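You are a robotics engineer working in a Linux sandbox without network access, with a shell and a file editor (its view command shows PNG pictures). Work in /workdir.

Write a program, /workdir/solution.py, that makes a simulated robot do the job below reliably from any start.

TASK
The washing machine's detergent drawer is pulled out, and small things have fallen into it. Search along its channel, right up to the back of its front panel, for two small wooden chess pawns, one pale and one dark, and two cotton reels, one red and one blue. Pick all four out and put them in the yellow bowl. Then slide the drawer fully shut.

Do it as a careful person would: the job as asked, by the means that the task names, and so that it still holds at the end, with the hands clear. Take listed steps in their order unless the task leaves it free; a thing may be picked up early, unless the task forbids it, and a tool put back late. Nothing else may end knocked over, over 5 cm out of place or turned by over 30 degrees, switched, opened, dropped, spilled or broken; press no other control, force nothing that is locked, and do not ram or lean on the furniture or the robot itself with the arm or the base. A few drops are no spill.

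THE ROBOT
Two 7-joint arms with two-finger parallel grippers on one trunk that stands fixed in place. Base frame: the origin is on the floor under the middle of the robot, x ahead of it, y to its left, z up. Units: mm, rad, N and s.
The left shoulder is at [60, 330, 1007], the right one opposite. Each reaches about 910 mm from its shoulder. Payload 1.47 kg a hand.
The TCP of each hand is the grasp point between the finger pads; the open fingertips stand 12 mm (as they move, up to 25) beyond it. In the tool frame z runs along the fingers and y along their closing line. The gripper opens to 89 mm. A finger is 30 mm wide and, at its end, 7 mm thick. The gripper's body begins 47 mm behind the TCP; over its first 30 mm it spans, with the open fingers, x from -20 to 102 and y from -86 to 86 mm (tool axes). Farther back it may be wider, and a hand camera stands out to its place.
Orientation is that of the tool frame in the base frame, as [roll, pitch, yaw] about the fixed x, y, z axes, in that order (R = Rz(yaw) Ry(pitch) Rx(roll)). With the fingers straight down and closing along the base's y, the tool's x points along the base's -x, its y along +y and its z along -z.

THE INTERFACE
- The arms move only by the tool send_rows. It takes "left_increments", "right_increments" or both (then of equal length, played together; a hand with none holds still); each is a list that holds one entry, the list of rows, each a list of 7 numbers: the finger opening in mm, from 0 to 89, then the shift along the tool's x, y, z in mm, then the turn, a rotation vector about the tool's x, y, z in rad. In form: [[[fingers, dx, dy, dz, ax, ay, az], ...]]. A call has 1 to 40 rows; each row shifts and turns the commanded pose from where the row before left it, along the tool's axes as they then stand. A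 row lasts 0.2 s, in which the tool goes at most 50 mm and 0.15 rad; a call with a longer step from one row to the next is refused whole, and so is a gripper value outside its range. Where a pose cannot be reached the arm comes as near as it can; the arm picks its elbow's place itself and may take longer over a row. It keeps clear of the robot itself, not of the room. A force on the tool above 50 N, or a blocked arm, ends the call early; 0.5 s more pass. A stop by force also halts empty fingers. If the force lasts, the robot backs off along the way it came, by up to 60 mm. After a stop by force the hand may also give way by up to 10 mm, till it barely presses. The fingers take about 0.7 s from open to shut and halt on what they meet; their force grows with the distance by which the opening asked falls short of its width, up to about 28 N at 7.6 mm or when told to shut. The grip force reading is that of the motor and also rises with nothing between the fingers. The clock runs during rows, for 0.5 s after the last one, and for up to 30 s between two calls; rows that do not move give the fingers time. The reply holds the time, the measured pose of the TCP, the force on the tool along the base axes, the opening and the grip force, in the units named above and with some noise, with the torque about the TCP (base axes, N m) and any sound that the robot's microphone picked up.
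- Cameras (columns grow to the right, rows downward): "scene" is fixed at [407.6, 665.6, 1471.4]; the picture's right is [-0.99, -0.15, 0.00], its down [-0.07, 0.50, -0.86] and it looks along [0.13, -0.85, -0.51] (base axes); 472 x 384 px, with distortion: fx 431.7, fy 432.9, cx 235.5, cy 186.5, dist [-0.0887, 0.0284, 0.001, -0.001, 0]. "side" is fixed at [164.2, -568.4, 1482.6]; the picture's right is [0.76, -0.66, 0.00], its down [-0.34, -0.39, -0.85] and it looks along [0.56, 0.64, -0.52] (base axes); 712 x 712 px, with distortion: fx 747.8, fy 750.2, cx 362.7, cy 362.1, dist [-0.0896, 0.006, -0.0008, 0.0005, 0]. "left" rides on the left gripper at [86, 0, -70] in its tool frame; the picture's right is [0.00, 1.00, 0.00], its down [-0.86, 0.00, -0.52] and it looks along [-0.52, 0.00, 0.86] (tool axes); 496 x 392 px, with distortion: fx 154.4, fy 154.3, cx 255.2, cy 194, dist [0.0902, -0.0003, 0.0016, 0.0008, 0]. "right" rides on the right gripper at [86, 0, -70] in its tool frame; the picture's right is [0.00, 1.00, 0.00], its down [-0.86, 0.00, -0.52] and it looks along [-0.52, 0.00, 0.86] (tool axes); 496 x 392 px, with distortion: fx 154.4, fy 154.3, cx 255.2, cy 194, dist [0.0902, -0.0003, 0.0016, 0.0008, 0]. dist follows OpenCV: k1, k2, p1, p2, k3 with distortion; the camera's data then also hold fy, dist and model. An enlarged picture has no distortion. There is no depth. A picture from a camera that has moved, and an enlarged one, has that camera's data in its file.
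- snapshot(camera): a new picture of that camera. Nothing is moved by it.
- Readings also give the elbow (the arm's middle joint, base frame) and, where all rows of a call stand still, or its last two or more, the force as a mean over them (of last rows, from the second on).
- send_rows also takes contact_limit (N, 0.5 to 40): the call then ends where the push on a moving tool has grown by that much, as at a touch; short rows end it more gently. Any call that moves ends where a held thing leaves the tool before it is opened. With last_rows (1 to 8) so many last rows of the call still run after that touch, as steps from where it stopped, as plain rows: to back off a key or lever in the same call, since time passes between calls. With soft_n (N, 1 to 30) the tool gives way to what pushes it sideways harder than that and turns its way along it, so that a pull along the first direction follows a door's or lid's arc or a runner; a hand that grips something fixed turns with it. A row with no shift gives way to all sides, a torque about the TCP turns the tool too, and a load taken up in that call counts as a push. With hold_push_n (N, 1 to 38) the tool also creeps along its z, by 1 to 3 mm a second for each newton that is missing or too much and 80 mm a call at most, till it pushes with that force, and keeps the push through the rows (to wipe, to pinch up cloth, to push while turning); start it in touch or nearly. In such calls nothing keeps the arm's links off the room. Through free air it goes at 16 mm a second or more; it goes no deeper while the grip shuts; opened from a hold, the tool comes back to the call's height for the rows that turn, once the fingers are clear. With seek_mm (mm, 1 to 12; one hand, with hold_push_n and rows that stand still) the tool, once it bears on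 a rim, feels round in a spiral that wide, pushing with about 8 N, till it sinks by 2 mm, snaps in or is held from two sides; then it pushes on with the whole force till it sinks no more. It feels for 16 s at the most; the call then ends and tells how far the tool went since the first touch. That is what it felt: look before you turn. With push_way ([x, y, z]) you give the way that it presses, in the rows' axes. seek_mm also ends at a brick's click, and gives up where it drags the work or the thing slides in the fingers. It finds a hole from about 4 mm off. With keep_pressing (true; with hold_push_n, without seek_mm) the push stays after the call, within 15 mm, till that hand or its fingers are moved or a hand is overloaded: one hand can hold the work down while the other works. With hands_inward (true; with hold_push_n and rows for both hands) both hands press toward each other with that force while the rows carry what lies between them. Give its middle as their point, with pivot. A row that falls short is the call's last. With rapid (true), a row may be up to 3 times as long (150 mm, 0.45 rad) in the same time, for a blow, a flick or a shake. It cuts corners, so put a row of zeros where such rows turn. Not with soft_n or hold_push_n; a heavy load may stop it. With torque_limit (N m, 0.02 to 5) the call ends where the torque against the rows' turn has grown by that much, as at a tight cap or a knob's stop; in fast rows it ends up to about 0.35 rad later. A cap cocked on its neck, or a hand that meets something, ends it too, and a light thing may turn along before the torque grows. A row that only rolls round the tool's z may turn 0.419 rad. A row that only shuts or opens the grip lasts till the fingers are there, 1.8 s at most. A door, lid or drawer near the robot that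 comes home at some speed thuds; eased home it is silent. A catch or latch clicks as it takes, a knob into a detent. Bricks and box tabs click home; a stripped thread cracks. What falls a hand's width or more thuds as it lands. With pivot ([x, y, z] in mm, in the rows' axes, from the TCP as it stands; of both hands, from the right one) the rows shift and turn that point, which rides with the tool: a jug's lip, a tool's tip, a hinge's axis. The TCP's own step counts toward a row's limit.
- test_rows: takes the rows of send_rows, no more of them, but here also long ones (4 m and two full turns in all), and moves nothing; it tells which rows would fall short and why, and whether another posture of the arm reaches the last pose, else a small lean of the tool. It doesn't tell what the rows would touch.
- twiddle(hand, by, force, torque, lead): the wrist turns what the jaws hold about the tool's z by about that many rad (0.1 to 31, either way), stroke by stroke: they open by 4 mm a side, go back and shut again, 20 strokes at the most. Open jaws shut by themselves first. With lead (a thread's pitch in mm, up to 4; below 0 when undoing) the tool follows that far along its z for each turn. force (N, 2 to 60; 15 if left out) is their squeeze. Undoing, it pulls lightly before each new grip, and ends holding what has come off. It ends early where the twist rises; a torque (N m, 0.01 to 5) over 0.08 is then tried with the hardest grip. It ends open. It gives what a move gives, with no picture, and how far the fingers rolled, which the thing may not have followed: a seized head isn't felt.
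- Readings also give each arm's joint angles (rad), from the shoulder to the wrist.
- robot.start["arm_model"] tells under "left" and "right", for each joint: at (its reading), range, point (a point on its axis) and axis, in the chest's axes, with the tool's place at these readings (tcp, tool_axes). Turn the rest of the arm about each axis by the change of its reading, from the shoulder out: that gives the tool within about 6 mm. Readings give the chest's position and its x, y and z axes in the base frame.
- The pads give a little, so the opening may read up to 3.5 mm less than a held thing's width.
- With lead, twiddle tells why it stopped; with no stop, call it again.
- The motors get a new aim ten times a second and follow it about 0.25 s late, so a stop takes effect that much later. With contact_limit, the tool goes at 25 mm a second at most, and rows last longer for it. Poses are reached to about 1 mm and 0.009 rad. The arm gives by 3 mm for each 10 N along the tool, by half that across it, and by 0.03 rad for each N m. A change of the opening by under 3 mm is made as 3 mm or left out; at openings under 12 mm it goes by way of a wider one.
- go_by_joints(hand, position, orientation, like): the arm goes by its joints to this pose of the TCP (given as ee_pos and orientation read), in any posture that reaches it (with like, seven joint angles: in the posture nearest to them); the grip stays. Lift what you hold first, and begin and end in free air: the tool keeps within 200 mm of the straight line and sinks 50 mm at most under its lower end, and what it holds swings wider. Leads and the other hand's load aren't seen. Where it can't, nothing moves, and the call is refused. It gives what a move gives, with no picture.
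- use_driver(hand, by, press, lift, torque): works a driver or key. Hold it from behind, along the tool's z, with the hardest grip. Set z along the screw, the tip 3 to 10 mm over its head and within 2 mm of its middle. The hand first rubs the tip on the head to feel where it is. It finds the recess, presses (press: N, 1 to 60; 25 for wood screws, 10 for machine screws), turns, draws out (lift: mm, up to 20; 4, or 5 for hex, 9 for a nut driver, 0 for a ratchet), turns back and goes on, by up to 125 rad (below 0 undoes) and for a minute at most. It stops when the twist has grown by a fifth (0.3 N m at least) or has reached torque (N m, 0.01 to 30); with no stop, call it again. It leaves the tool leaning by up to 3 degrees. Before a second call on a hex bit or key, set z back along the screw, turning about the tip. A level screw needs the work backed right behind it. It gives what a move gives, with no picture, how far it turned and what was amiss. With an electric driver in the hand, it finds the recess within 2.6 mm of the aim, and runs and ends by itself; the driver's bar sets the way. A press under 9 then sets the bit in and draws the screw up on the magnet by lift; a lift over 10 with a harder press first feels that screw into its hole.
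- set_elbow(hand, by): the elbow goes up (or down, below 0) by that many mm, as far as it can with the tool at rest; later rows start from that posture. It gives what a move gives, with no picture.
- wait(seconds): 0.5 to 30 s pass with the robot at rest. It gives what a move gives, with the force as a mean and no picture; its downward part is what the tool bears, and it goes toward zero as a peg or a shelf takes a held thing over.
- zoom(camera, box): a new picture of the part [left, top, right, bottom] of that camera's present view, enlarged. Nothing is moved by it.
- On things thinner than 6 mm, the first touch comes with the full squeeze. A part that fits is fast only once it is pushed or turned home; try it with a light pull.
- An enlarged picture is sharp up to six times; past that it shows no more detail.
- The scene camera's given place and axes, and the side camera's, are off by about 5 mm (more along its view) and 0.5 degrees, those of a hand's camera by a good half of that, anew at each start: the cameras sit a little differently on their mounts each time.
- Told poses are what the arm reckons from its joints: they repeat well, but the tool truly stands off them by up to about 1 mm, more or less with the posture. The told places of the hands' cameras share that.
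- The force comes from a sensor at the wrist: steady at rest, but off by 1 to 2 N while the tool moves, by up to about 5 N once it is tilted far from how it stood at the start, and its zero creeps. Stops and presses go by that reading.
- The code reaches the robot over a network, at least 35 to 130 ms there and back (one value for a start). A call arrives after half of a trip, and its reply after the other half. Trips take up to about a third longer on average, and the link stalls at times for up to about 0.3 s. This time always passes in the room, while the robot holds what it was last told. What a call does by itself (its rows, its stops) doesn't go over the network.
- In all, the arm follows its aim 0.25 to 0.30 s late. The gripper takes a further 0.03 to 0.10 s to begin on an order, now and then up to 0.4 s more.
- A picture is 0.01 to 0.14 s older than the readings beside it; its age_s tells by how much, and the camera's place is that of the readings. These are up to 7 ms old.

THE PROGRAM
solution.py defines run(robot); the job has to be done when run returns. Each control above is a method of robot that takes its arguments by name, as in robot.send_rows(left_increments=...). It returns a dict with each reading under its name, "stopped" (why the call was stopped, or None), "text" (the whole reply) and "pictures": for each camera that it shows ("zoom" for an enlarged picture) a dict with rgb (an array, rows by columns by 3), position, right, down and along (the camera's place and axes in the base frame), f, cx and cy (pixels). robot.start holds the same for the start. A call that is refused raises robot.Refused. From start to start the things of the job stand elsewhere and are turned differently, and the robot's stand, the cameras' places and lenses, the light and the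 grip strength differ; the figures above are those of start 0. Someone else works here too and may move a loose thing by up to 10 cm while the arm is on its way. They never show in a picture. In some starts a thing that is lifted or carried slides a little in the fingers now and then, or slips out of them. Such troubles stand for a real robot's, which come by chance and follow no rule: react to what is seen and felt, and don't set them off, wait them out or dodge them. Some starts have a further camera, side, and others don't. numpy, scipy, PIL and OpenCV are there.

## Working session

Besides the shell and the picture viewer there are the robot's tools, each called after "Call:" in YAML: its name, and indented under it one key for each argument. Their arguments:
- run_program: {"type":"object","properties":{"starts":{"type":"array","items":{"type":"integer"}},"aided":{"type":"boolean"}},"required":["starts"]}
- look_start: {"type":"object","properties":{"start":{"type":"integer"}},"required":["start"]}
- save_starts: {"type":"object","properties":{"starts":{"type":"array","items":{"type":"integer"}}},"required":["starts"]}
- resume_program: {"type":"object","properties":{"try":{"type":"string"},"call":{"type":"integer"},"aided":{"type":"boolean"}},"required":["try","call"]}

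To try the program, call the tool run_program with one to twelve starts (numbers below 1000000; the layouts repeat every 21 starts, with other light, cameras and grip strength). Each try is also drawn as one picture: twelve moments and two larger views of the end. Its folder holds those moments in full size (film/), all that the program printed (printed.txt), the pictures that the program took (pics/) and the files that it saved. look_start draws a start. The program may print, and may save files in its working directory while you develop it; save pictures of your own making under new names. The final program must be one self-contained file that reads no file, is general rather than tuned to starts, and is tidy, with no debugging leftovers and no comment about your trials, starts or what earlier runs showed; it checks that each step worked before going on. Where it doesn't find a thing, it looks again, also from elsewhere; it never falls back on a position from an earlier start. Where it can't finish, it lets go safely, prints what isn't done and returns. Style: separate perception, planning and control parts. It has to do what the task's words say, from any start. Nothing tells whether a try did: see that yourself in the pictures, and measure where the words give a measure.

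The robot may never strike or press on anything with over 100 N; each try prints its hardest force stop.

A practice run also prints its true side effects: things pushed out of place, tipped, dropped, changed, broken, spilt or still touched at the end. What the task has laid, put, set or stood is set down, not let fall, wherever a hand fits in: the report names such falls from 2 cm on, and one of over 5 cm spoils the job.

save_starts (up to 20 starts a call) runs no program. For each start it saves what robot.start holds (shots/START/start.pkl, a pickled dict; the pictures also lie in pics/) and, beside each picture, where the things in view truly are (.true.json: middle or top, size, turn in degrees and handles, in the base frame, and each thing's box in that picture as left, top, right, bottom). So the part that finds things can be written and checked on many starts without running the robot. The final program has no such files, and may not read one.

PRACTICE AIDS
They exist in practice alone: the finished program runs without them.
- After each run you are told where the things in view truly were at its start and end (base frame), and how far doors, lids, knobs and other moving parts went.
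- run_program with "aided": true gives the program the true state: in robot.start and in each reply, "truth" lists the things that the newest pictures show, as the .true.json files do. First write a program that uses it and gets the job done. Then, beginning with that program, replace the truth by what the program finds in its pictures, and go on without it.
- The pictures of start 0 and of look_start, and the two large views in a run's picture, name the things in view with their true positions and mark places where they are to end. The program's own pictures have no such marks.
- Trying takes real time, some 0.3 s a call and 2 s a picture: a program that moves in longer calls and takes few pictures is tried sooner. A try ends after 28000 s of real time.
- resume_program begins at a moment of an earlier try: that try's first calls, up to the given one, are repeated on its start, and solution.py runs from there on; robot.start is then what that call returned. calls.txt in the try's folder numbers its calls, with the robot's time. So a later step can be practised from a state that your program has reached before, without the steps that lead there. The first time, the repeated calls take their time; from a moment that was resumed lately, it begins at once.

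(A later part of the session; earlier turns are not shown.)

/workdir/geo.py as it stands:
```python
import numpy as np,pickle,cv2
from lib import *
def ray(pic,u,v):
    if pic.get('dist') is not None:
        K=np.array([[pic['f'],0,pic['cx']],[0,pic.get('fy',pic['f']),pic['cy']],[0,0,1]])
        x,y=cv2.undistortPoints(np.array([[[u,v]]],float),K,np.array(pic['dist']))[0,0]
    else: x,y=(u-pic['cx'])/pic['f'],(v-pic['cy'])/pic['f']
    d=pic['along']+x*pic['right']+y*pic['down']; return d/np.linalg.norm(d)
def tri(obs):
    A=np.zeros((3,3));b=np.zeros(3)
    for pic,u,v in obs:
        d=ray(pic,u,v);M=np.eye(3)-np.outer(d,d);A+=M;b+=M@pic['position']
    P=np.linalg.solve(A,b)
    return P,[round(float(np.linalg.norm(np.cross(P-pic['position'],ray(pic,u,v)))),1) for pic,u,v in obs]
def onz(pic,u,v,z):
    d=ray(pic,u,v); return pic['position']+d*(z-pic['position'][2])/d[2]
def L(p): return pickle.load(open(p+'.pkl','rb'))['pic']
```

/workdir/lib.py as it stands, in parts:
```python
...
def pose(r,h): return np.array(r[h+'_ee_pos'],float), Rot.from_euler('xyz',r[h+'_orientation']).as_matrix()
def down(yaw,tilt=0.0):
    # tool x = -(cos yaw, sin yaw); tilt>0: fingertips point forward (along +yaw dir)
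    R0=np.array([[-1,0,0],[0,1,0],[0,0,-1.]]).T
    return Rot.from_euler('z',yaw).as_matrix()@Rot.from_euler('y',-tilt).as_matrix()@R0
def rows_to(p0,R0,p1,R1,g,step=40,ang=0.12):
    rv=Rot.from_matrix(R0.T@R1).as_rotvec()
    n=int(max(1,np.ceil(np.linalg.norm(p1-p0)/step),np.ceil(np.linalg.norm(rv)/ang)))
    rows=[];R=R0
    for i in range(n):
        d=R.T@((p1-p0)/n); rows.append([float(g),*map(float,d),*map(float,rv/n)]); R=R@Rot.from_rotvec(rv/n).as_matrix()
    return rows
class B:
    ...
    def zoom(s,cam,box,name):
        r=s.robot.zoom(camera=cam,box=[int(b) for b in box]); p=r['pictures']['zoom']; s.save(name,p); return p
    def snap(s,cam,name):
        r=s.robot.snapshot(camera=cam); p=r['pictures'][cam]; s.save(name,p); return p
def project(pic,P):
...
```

View /workdir/pics/a.png

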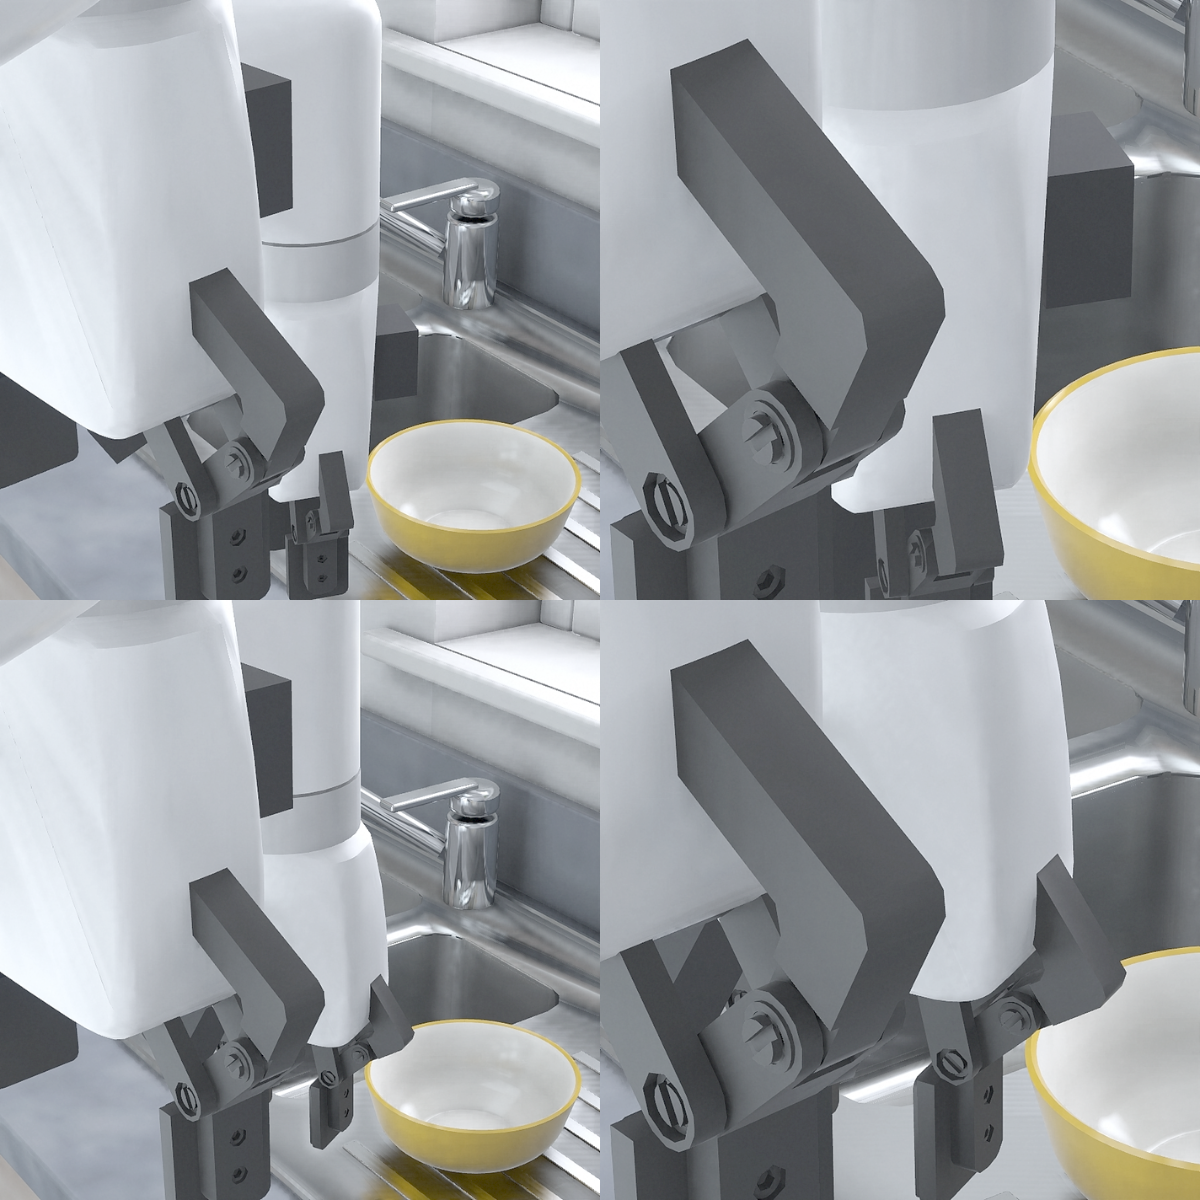

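```bash
cd /workdir; grep -v "^{" runs/005_start0/printed.txt | cut -c1-130 | head -16; python3 - <<'E'
from geo import *
d='runs/004_start0/'
for n in ['sideview_all','front_all','sideview_20']:
    D=pickle.load(open(d+n+'.pkl','rb')); print(D['r']['left_orientation'],D['r']['left_joint angles'])
E
```

```text
go right [ 330 -330 1200] -> [329.7, -329.8, 1199.3] [3.141, 0.0, -3.138] [-0.1, 0.4, -0.3] 88.7 None []
every row is in reach
wall top [ 10.7 -65.1 835.3] [ 10.8 -65.2 835.3] [0.0, 0.2, 0.0] 0.0 stopped in row 19 (left hand): the force on the tool changed 
panel top [-38.3 -61.1 852.4] [-38.3 -61.1 852.4] [0.0, 0.2, 0.4] 0.0 stopped in row 19 (left hand): the force on the tool changed
outer wall z830 [  9.4 -74.  830. ] [  9.4 -74.  830. ] [-0.4, -0.4, -0.3] 0.0 None
outer wall z815 [ 10.  -80.8 814.9] [ 10.  -80.8 814.9] [-0.2, 0.0, -0.1] 0.0 stopped in row 30 (left hand): the force on the tool
outer wall z805 [  9.5 -80.8 804.2] [  9.5 -80.8 804.2] [0.0, -0.3, -0.1] 0.0 stopped in row 31 (left hand): the force on the tool
outer wall z795 [  9.9 -81.  795.3] [  9.9 -81.1 795.3] [-0.1, 0.0, -0.4] 0.0 stopped in row 30 (left hand): the force on the tool
pinch [ 10.7 -66.3 825.6] 2.7 [-0.2, 2.5, 0.2]
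panel back [-1.550e+01 -4.000e-01  8.406e+02] [-1.550e+01 -4.000e-01  8.406e+02] [0.3, -0.1, 0.2] 0.0 stopped in row 24 (left hand
block vs worktop [  25.9 -140.4  809.8] [  25.8 -140.5  809.6] [-0.1, 0.3, 0.4] 0.0 stopped in row 24 (left hand): the force on th
body vs worktop [  65.  -140.4  865.3] [  65.1 -140.5  865.3] [-0.3, 0.3, 0.1] 0.0 stopped in row 35 (left hand): the force on the
finger vs worktop [  65.9 -140.2  920. ] [  65.9 -140.1  919.9] [-0.3, 0.0, -0.1] 0.0 stopped in row 23 (left hand): the force on 
worktop top [ 110.3 -139.4  934.3] [ 110.3 -139.5  934.3] [-0.3, 0.1, 0.1] 0.0 stopped in row 24 (left hand): the force on the too
go right [ 360 -250 1250] -> [359.9, -250.1, 1250.3] [-3.14, -0.002, -3.141] [0.3, 0.2, 0.0] 88.7 None []
go left [ 600.  -40. 1080.] -> [577.1, -86.4, 1036.7] [3.14, 0.005, 2.779] [-0.1, -0.1, -0.1] 40.5 None []
[-2.653, -0.237, 2.845] [0.454, 1.028, 0.543, 0.36, 0.084, 1.801, -2.609]
[-3.134, -0.536, -2.3] [0.539, 0.965, 0.038, 0.41, 0.515, 1.822, -1.621]
[-2.59, -0.033, 2.487] [0.442, 1.04, 0.599, 0.353, 0.045, 1.801, -3.009]
```

```bash
cd /workdir; cat > pre.py <<'E'
def setup(robot,hand='left',yawdeg=None):
    global b,c,yaw,Rd,W,loc,go,probe,things,zat,RB
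    RB=robot
    b=B(robot)
    T=robot.start['truth']
    dr=[t for t in T if t['name']=='detergent drawer'][0]
    c=np.array(dr['centre']); c[2]=0; yaw=np.radians(yawdeg); Rd=Rot.from_euler('z',yaw).as_matrix()
    W=lambda u,v,z: c+Rd@np.array([u,v,z])
    def loc(): return np.round(Rd.T@(np.array(b.r[hand+'_ee_pos'])-c),1)
    def go(p,R,g=None,**k):
        if g is not None: b.g[hand]=g
        p0,R0=pose(b.r,hand); st=k.pop('step',40)
        b.r=robot.send_rows(**{hand+'_increments':[rows_to(p0,R0,W(*p),R,b.g[hand],st)]},**k)
        if b.r['stopped'] and 'contact_limit' not in k: print('STOP',p,b.r['stopped'])
    def probe(name,p0,p1,R,g):
        go(p0,R,g); go(p0,R,g)
        go(p1,R,g,step=0.8,contact_limit=2.5)
        print(name,loc(),b.r[hand+'_finger_gap'],'touch' if b.r['stopped'] else 'FREE')
        go(p0,R,g)
    def things(kind=('chess pawn','cotton reel')):
        return [(t['name'][-4:],np.round(Rd.T@(np.array(t['centre'])-c)).tolist(),t['tilt']) for t in b.r['truth'] if t['name'] in kind]
    def zat(cam,pic,P,w,name):
        u,v=project(pic,P)[0]; return b.zoom(cam,[u-w,v-w,u+w,v+w],name)
E
cat > body.py <<'E'
def run(robot):
    setup(robot,'left',-6.2)
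    b.go('right',[250,-480,1200],down(0))
    S=robot.start['pictures']['scene']
    P=S['position']+S['along']*620+S['down']*20
    z=S['down']; x=S['right']; R=np.stack([x,np.cross(z,x),z],1)
    b.go('left',P,R,40); b.go('left',P,R,40); b.r=robot.wait(seconds=0.5)
    zat('scene',S,P-z*60+x*25,80,'sideview_all')
    zat('scene',S,P-z*5,36,'sideview_40')
    R=down(yaw)
    go((10,-110,950),R,0)
    for a in (0,25,45,70,90):
        R=down(yaw+np.radians(a))
        go((5,-108,870),R,0)
        for d in ((7,10,13) if a==0 else (6,18,34)):
            z=835.3-d
            probe(f'yaw {a} depth {d}',(5,-98,z),(5,-72,z),R,0)
        go((5,-108,870),R,0)
    R=down(yaw)
    go((5,-108,900),R,0)
    go((-6,18,900),R,36)
    for tip in (795,790,786,780,772,764):
        go((-6,18,tip+24.5),R,36); go((-6,18,tip+24.5),R,0);  go((-6,18,tip+24.5),R,0)
        print('tip',tip,b.r['left_finger_gap'],b.r['left_finger_force'],b.r['left_contact_force'],things())
        go((-6,18,tip+24.5),R,36)
    # push the dark pawn at the collar with the pad
    go((-6,18,784+24.5),R,36)
    for v in (6,2,-2,-6):
        go((-6,v,784+24.5),R,36,step=1)
        b.snap('side','x'); b.r=robot.wait(seconds=0.5); print('push',v,things())
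    zat('side',robot.start['pictures']['side'],W(10,0,790),70,'pushed')
    go((-6,0,900),R,36)
    b.r=robot.wait(seconds=0.5); print(things())
E
cat lib.py pre.py body.py > solution.py
```

```text
(no output)
```

Call:
run_program:
  starts: [0]
  aided: true

```text
start 0: the program ran to its end; ended at 186 s after 119 calls; force stops 0; side effects: none; picture: runs/006_start0/film.png
truly, at the start (base frame, mm): chess pawn middle [443.0, -27.0, 780.0], turned -121.0 degrees; cereal bowl middle [791.0, 4.0, 940.0], turned -159.0 degrees; chess pawn middle [454.0, 22.0, 780.0], turned -178.0 degrees; cotton reel middle [498.0, -34.0, 784.0], turned -96.0 degrees; cotton reel middle [505.0, 26.0, 784.0], turned -96.0 degrees; detergent drawer middle [458.0, 3.0, 780.0], slid to 130.0 (shut 0.0, open 130.0)
truly, at the end (base frame, mm): chess pawn middle [440.0, -39.0, 780.0], turned -124.0 degrees; cereal bowl middle [791.0, 4.0, 940.0], turned -159.0 degrees; chess pawn middle [455.0, 10.0, 780.0], turned -159.0 degrees; cotton reel middle [498.0, -34.0, 784.0], turned -96.0 degrees; cotton reel middle [505.0, 26.0, 784.0], turned -96.0 degrees; detergent drawer middle [458.0, 3.0, 780.0], slid to 129.7 (shut 0.0, open 130.0); washing machine delay button middle [517.0, -195.0, 752.0], slid to -0.0 (shut 0.0, open 2.0); washing machine speed button middle [510.0, -260.0, 752.0], slid to -0.0 (shut 0.0, open 2.0); washing machine start button middle [503.0, -324.0, 752.0], slid to -0.0 (shut 0.0, open 2.0); laundry capsule middle [529.0, -624.0, 944.0], turned -96.0 degrees; laundry capsule middle [524.0, -673.0, 944.0], turned -96.0 degrees; laundry capsule tub middle [549.0, -651.0, 952.0], turned -96.0 degrees
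truly, parts that move: detergent drawer slides from 0 (shut) to 130 (open) mm: 130 at the start, 129.6 to 130 on the way, 129.7 at the end; washing machine delay button slides from 0 (shut) to 2 (open) mm: -0 at the start, -0 to -0 on the way, -0 at the end; washing machine speed button slides from 0 (shut) to 2 (open) mm: -0 at the start, -0 to -0 on the way, -0 at the end; washing machine start button slides from 0 (shut) to 2 (open) mm: -0 at the start, -0 to -0 on the way, -0 at the end; washing machine programme dial turns from 0 (shut) to 315 (open) degrees: 0 at the start, 0 to 0 on the way, 0 at the end; washer door turns from 0 (shut) to 125 (open) degrees: 0 at the start, 0 to 0 on the way, 0 at the end
001, -3.0] [0.1, 0.3, 0.0] 40.0 None []
yaw 0 depth 7 [  4.  -74.1 828.6] 0.0 touch
yaw 0 depth 10 [  4.7 -80.5 825.5] 0.0 touch
yaw 0 depth 13 [  4.6 -80.8 822.8] 0.0 touch
yaw 25 depth 6 [  4.  -79.8 829.3] 0.0 touch
yaw 25 depth 18 [  4.8 -82.8 816.5] 0.0 touch
yaw 25 depth 34 [  4.3 -82.8 800.7] 0.0 touch
yaw 45 depth 6 [  5.1 -82.5 829.4] 0.0 touch
yaw 45 depth 18 [  3.5 -82.6 816.8] 0.0 touch
yaw 45 depth 34 [  6.  -82.4 800.3] 0.0 touch
yaw 70 depth 6 [  4.1 -83.5 829.5] 0.0 touch
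yaw 70 depth 18 [  3.9 -83.7 817.5] 0.0 touch
yaw 70 depth 34 [  4.6 -83.8 802.3] 0.0 touch
yaw 90 depth 6 [  4.7 -82.5 829. ] 0.0 touch
yaw 90 depth 18 [  4.4 -82.8 816.1] 0.0 touch
yaw 90 depth 34 [  5.3 -82.7 801.8] 0.0 touch
tip 795 0.0 21.6 [0.2, -1.0, 12.5] [('pawn', [-12.0, -31.0, 780.0], 0), ('pawn', [-5.0, 18.0, 780.0], 0), ('reel', [44.0, -32.0, 784.0], 0), ('reel', [44.0, 28.0, 784.0], 0)]
tip 790 12.8 27.9 [-0.3, 0.2, 2.7] [('pawn', [-12.0, -31.0, 780.0], 0), ('pawn', [-5.0, 19.0, 780.0], 0), ('reel', [44.0, -32.0, 784.0], 0), ('reel', [44.0, 28.0, 784.0], 0)]
tip 786 12.8 27.7 [0.1, -0.4, 1.9] [('pawn', [-12.0, -31.0, 780.0], 0), ('pawn', [-5.0, 20.0, 780.0], 0), ('reel', [44.0, -32.0, 784.0], 0), ('reel', [44.0, 28.0, 784.0], 0)]
tip 780 17.2 28.4 [0.3, -0.2, 1.9] [('pawn', [-12.0, -31.0, 780.0], 0), ('pawn', [-4.0, 18.0, 780.0], 0), ('reel', [44.0, -32.0, 784.0], 0), ('reel', [44.0, 28.0, 784.0], 0)]
tip 772 17.2 27.8 [0.1, 0.1, -0.3] [('pawn', [-12.0, -31.0, 780.0], 0), ('pawn', [-3.0, 19.0, 780.0], 0), ('reel', [44.0, -32.0, 784.0], 0), ('reel', [44.0, 28.0, 784.0], 0)]
tip 764 17.7 27.5 [1.1, 0.0, 15.3] [('pawn', [-12.0, -31.0, 780.0], 0), ('pawn', [-2.0, 17.0, 780.0], 0), ('reel', [45.0, -32.0, 784.0], 0), ('reel', [44.0, 28.0, 784.0], 0)]
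push 6 [('pawn', [-12.0, -32.0, 780.0], 0), ('pawn', [-3.0, 18.0, 780.0], 0), ('reel', [44.0, -32.0, 784.0], 0), ('reel', [44.0, 28.0, 784.0], 0)]
push 2 [('pawn', [-13.0, -36.0, 780.0], 0), ('pawn', [-3.0, 14.0, 780.0], 0), ('reel', [44.0, -32.0, 784.0], 0), ('reel', [44.0, 28.0, 784.0], 0)]
push -2 [('pawn', [-13.0, -40.0, 780.0], 0), ('pawn', [-3.0, 11.0, 780.0], 0), ('reel', [44.0, -32.0, 784.0], 0), ('reel', [44.0, 28.0, 784.0], 0)]
push -6 [('pawn', [-13.0, -44.0, 780.0], 0), ('pawn', [-3.0, 7.0, 780.0], 0), ('reel', [44.0, -32.0, 784.0], 0), ('reel', [44.0, 28.0, 784.0], 0)]
[('pawn', [-13.0, -44.0, 780.0], 0), ('pawn', [-4.0, 7.0, 780.0], 0), ('reel', [44.0, -32.0, 784.0], 0), ('reel', [44.0, 28.0, 784.0], 0)]
```

```bash
cd /workdir; head -4 runs/006_start0/printed.txt | cut -c1-200; cat > rect.py <<'E'
from geo import *
def rect(path,plane,s,a0,b0,W=720,st=10,hand='left'):
    D=pickle.load(open(path+'.pkl','rb')); pic=D['pic']; p,R=pose(D['r'],hand)
    aa,bb=np.meshgrid(a0+np.arange(W)/s,b0+np.arange(W)/s)
    ax=R[:,1] if plane==0 else R[:,0]
    P=p+aa[...,None]*ax+bb[...,None]*R[:,2]
    uv=project(pic,P.reshape(-1,3)).reshape(W,W,2).astype(np.float32)
    im=cv2.remap(pic['rgb'],uv[...,0],uv[...,1],cv2.INTER_LINEAR)
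    im=(255*(im/255.)**0.6).astype(np.uint8)
    for t in range(-260,200,st):
        x=int((t-a0)*s);y=int((t-b0)*s)
        o=im.copy(); cv2.line(o,(x,0),(x,W),(255,0,0),1); cv2.line(o,(0,y),(W,y),(255,0,0),1); im=cv2.addWeighted(o,.25,im,.75,0)
        cv2.putText(im,str(t),(x,12),0,.35,(255,255,0)); cv2.putText(im,str(t),(0,y),0,.35,(255,255,0))
    return im
E
python3 - <<'E'
from rect import *
d='runs/006_start0/'
cv2.imwrite('pics/a.png',np.hstack([rect(d+'sideview_all',1,3.4,-80,-165),rect(d+'sideview_40',1,7,-50,-55)])[...,::-1])
E
```

```text
go right [ 250 -480 1200] -> [250.1, -479.8, 1199.6] [3.14, 0.0, -3.14] [0.2, 0.4, -0.2] 88.7 None []
go left [ 484.2  147.1 1139.6] -> [484.0, 147.3, 1140.9] [2.611, 0.0, -2.992] [0.1, 0.1, 0.0] 40.0 None []
go left [ 484.2  147.1 1139.6] -> [483.9, 147.3, 1138.6] [2.611, -0.001, -3.0] [0.1, 0.3, 0.0] 40.0 None []
yaw 0 depth 7 [  4.  -74.1 828.6] 0.0 touch
```

View /workdir/pics/a.png

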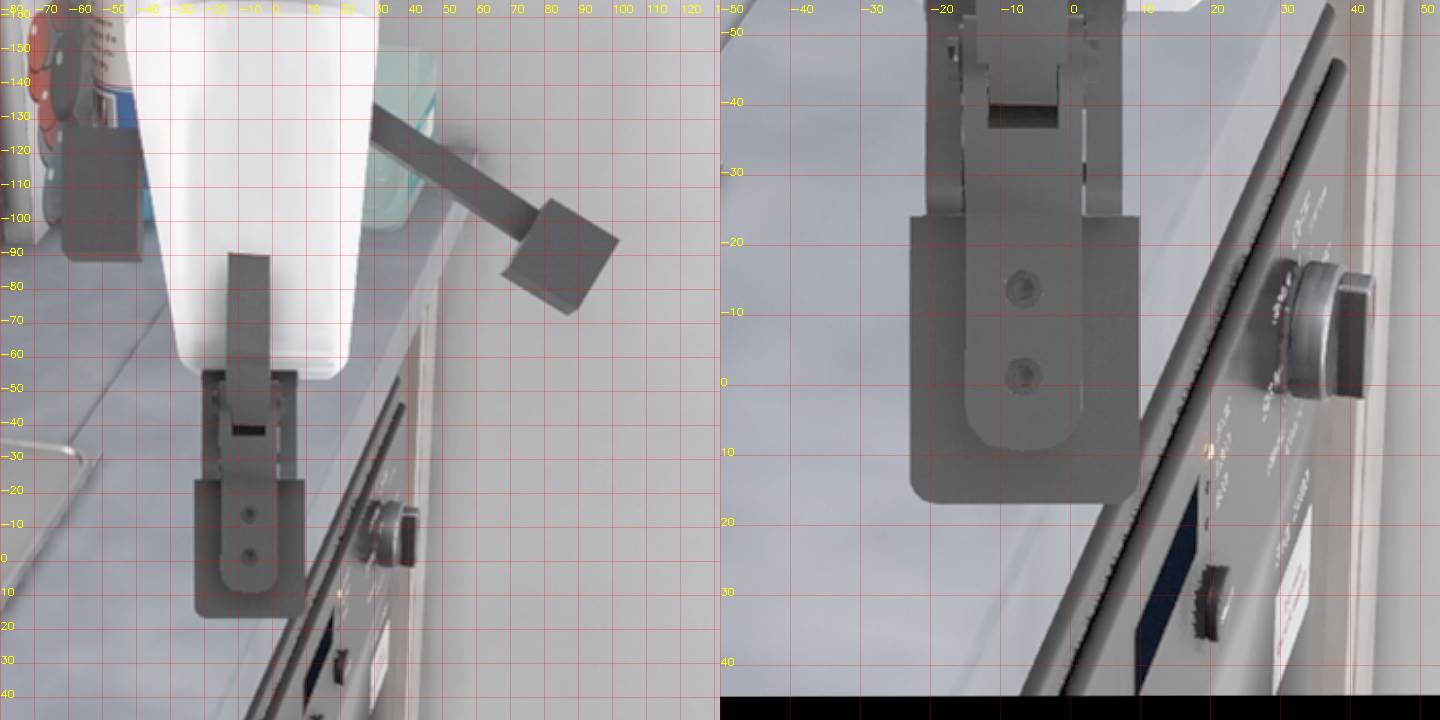

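```bash
cd /workdir; cat > body.py <<'E'
def run(robot):
    setup(robot,'left',4.7)
    b.go('right',[280,-380,1280],down(-0.6))
    print(b.r['right_elbow'])
    T=robot.start['truth']
    bw=[t for t in T if t['name']=='cereal bowl'][0]; B0=Rd.T@(np.array(bw['centre'])-c)
    R=down(yaw)
    go((B0[0],B0[1],1030),R,0)
    pic=b.snap('left','bowl'); zat('left',pic,np.array(bw['centre']),70,'bowlz')
    for r,z0 in ((0,948),(15,948),(22,952),(28,955),(34,962),(40,968),(46,978),(52,990)):
        probe(f'bowl r={r}',(B0[0],B0[1]+r,z0+4),(B0[0],B0[1]+r,z0-22),R,0)
    go((B0[0],B0[1],1030),R,0)
    go((30,-150,1030),R,0)
    R=down(yaw,0.5)
    go((20,-150,900),R,0)
    probe('machine top front',(55,-150,850),(85,-150,850),R,0)
    go((20,-150,900),R,0)
    go((-90,0,900),R,0)
    go((-80,0,818),R,0)
    for u in range(-64,80,12):
        go((u,0,818),R,0,step=2 if u<50 else 1,contact_limit=30)
        print(u,loc(),b.r['left_contact_force'],b.r['stopped'],[t['now'] for t in b.r['truth'] if 'drawer' in t['name']],[l for l in b.r['text'].split('\n') if 'sound' in l or 'heard' in l])
        if b.r['stopped']: print(b.r['text']); break
    go((20,0,830),R,0)
    b.r=robot.wait(seconds=0.5)
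    pic=b.snap('left','shut'); zat('side',robot.start['pictures']['side'],W(80,0,800),100,'shutz')
E
cat lib.py pre.py body.py > solution.py
```

```text
(no output)
```

Call:
run_program:
  starts: [4]
  aided: true

```text
start 4: the program ran to its end; ended at 113 s after 62 calls; force stops 0; side effects: none; picture: runs/007_start4/film.png
truly, at the start (base frame, mm): chess pawn middle [343.0, 104.0, 780.0], turned -85.0 degrees; cereal bowl middle [584.0, 105.0, 940.0], turned -86.0 degrees; chess pawn middle [339.0, 154.0, 780.0], turned -85.0 degrees; cotton reel middle [386.0, 103.0, 784.0], turned -85.0 degrees; cotton reel middle [381.0, 163.0, 784.0], turned -85.0 degrees; detergent drawer middle [339.0, 131.0, 780.0], slid to 130.0 (shut 0.0, open 130.0); washing machine delay button middle [435.0, -52.0, 752.0], slid to -0.0 (shut 0.0, open 2.0); washing machine speed button middle [440.0, -116.0, 752.0], slid to -0.0 (shut 0.0, open 2.0); washing machine start button middle [445.0, -181.0, 752.0], slid to -0.0 (shut 0.0, open 2.0)
truly, at the end (base frame, mm): chess pawn middle [472.0, 115.0, 780.0], turned -85.0 degrees; cereal bowl middle [585.0, 107.0, 940.0], turned -84.0 degrees; chess pawn middle [468.0, 165.0, 780.0], turned -85.0 degrees; cotton reel middle [516.0, 114.0, 784.0], turned -85.0 degrees; cotton reel middle [511.0, 173.0, 784.0], turned -85.0 degrees; detergent drawer middle [469.0, 142.0, 780.0], slid to -0.0 (shut 0.0, open 130.0); washing machine delay button middle [435.0, -52.0, 752.0], slid to -0.0 (shut 0.0, open 2.0); washing machine speed button middle [440.0, -116.0, 752.0], slid to -0.0 (shut 0.0, open 2.0); washing machine start button middle [445.0, -181.0, 752.0], slid to -0.0 (shut 0.0, open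 2.0); washer door middle [440.0, -73.0, 490.0], turned to 0.0 degrees (shut 0.0, open 125.0); laundry capsule middle [528.0, -470.0, 944.0], turned -85.0 degrees; washing machine programme dial middle [448.0, -293.0, 776.0], turned to 0.0 degrees (shut 0.0, open 315.0); laundry capsule middle [532.0, -520.0, 944.0], turned -85.0 degrees; laundry capsule middle [528.0, -470.0, 924.0], turned -85.0 degrees; laundry capsule tub middle [553.0, -493.0, 952.0], turned -85.0 degrees
truly, parts that move: detergent drawer slides from 0 (shut) to 130 (open) mm: 130 at the start, -0 to 130 on the way, -0 at the end; washing machine delay button slides from 0 (shut) to 2 (open) mm: -0 at the start, -0 to -0 on the way, -0 at the end; washing machine speed button slides from 0 (shut) to 2 (open) mm: -0 at the start, -0 to -0 on the way, -0 at the end; washing machine start button slides from 0 (shut) to 2 (open) mm: -0 at the start, -0 to -0 on the way, -0 at the end; washing machine programme dial turns from 0 (shut) to 315 (open) degrees: 0 at the start, 0 to 0 on the way, 0 at the end; washer door turns from 0 (shut) to 125 (open) degrees: 0 at the start, 0 to 0 on the way, 0 at the end
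go right [ 280 -380 1280] -> [280.2, -379.7, 1278.7] [3.14, 0.0, 2.54] [0.6, -0.1, -0.1] 88.9 None []
[-45.0, -393.0, 1278.2]
bowl r=0 [242.2 -45.2 942.3] 0.0 touch
bowl r=15 [242.6 -30.4 942.4] 0.0 touch
bowl r=22 [242.  -24.2 942.2] 0.0 touch
bowl r=28 [242.3 -18.5 942.3] 0.0 touch
bowl r=34 [242.5 -11.9 947.3] 0.0 touch
bowl r=40 [241.9  -6.6 951.4] 0.0 touch
bowl r=46 [ 2.424e+02 -4.000e-01  9.564e+02] 0.0 FREE
bowl r=52 [242.3   7.  975.6] 0.0 touch
machine top front [  62.7 -150.4  850. ] 0.0 touch
-64 [-6.450e+01 -1.000e-01  8.175e+02] [-3.1, 0.4, 1.4] None [122.9] []
-52 [-5.300e+01 -3.000e-01  8.179e+02] [-3.2, -0.4, 0.6] None [111.4] []
-40 [-3.890e+01 -5.000e-01  8.176e+02] [-3.4, 0.0, 1.4] None [97.3] []
-28 [-2.850e+01 -1.000e-01  8.181e+02] [-3.4, -0.9, 0.3] None [86.9] []
-16 [-1.580e+01  1.000e-01  8.178e+02] [-3.5, 0.1, 1.4] None [74.3] []
-4 [-4.000e+00  2.000e-01  8.181e+02] [-3.5, 0.4, 1.5] None [62.4] []
8 [7.100e+00 2.000e-01 8.178e+02] [-3.6, 0.7, 1.1] None [51.2] []
20 [ 2.070e+01 -2.000e-01  8.178e+02] [-3.0, 0.0, 0.6] None [37.7] []
32 [ 32.   -0.  817.7] [-3.5, 0.2, 1.0] None [26.5] []
44 [ 43.7   0.  818. ] [-3.4, -0.9, 0.4] None [14.8] []
56 [5.500e+01 4.000e-01 8.184e+02] [-6.4, 0.6, 2.2] None [3.4] []
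68 [5.860e+01 6.000e-01 8.184e+02] [-25.4, 2.4, 10.7] None [-0.0] ['heard: thud']
```

```bash
cd /workdir; python3 - <<'E'
from geo import *
pic=L('runs/004_start0/pawn')
im=(255*(pic['rgb']/255.)**.6).astype(np.uint8); im=cv2.resize(im,None,fx=2,fy=2,interpolation=cv2.INTER_CUBIC)
def draw(top_px,H,prof):
    top=onz(pic,*top_px,760+H)
    t=np.linspace(0,2*np.pi,60)
    for h,r in prof:
        P=np.stack([top[0]+r*np.cos(t),top[1]+r*np.sin(t),760+h+0*t],1)
        cv2.polylines(im,[np.round((project(pic,P)*2+.5)*16).astype(np.int32)],True,(0,255,0),1,cv2.LINE_AA,4)
pw=[(0,13),(6,13),(19,7),(23.5,9.5),(32,7),(40,2)]
draw((306,319),40,pw); draw((415,545),40,pw)
draw((560,111),48,[(0,15),(3,15),(3,13.3),(45,15),(48,15),(48,3)])
cv2.imwrite('pics/a.png',im[60:1400,440:1400,::-1])
E
```

```text
(no output)
```

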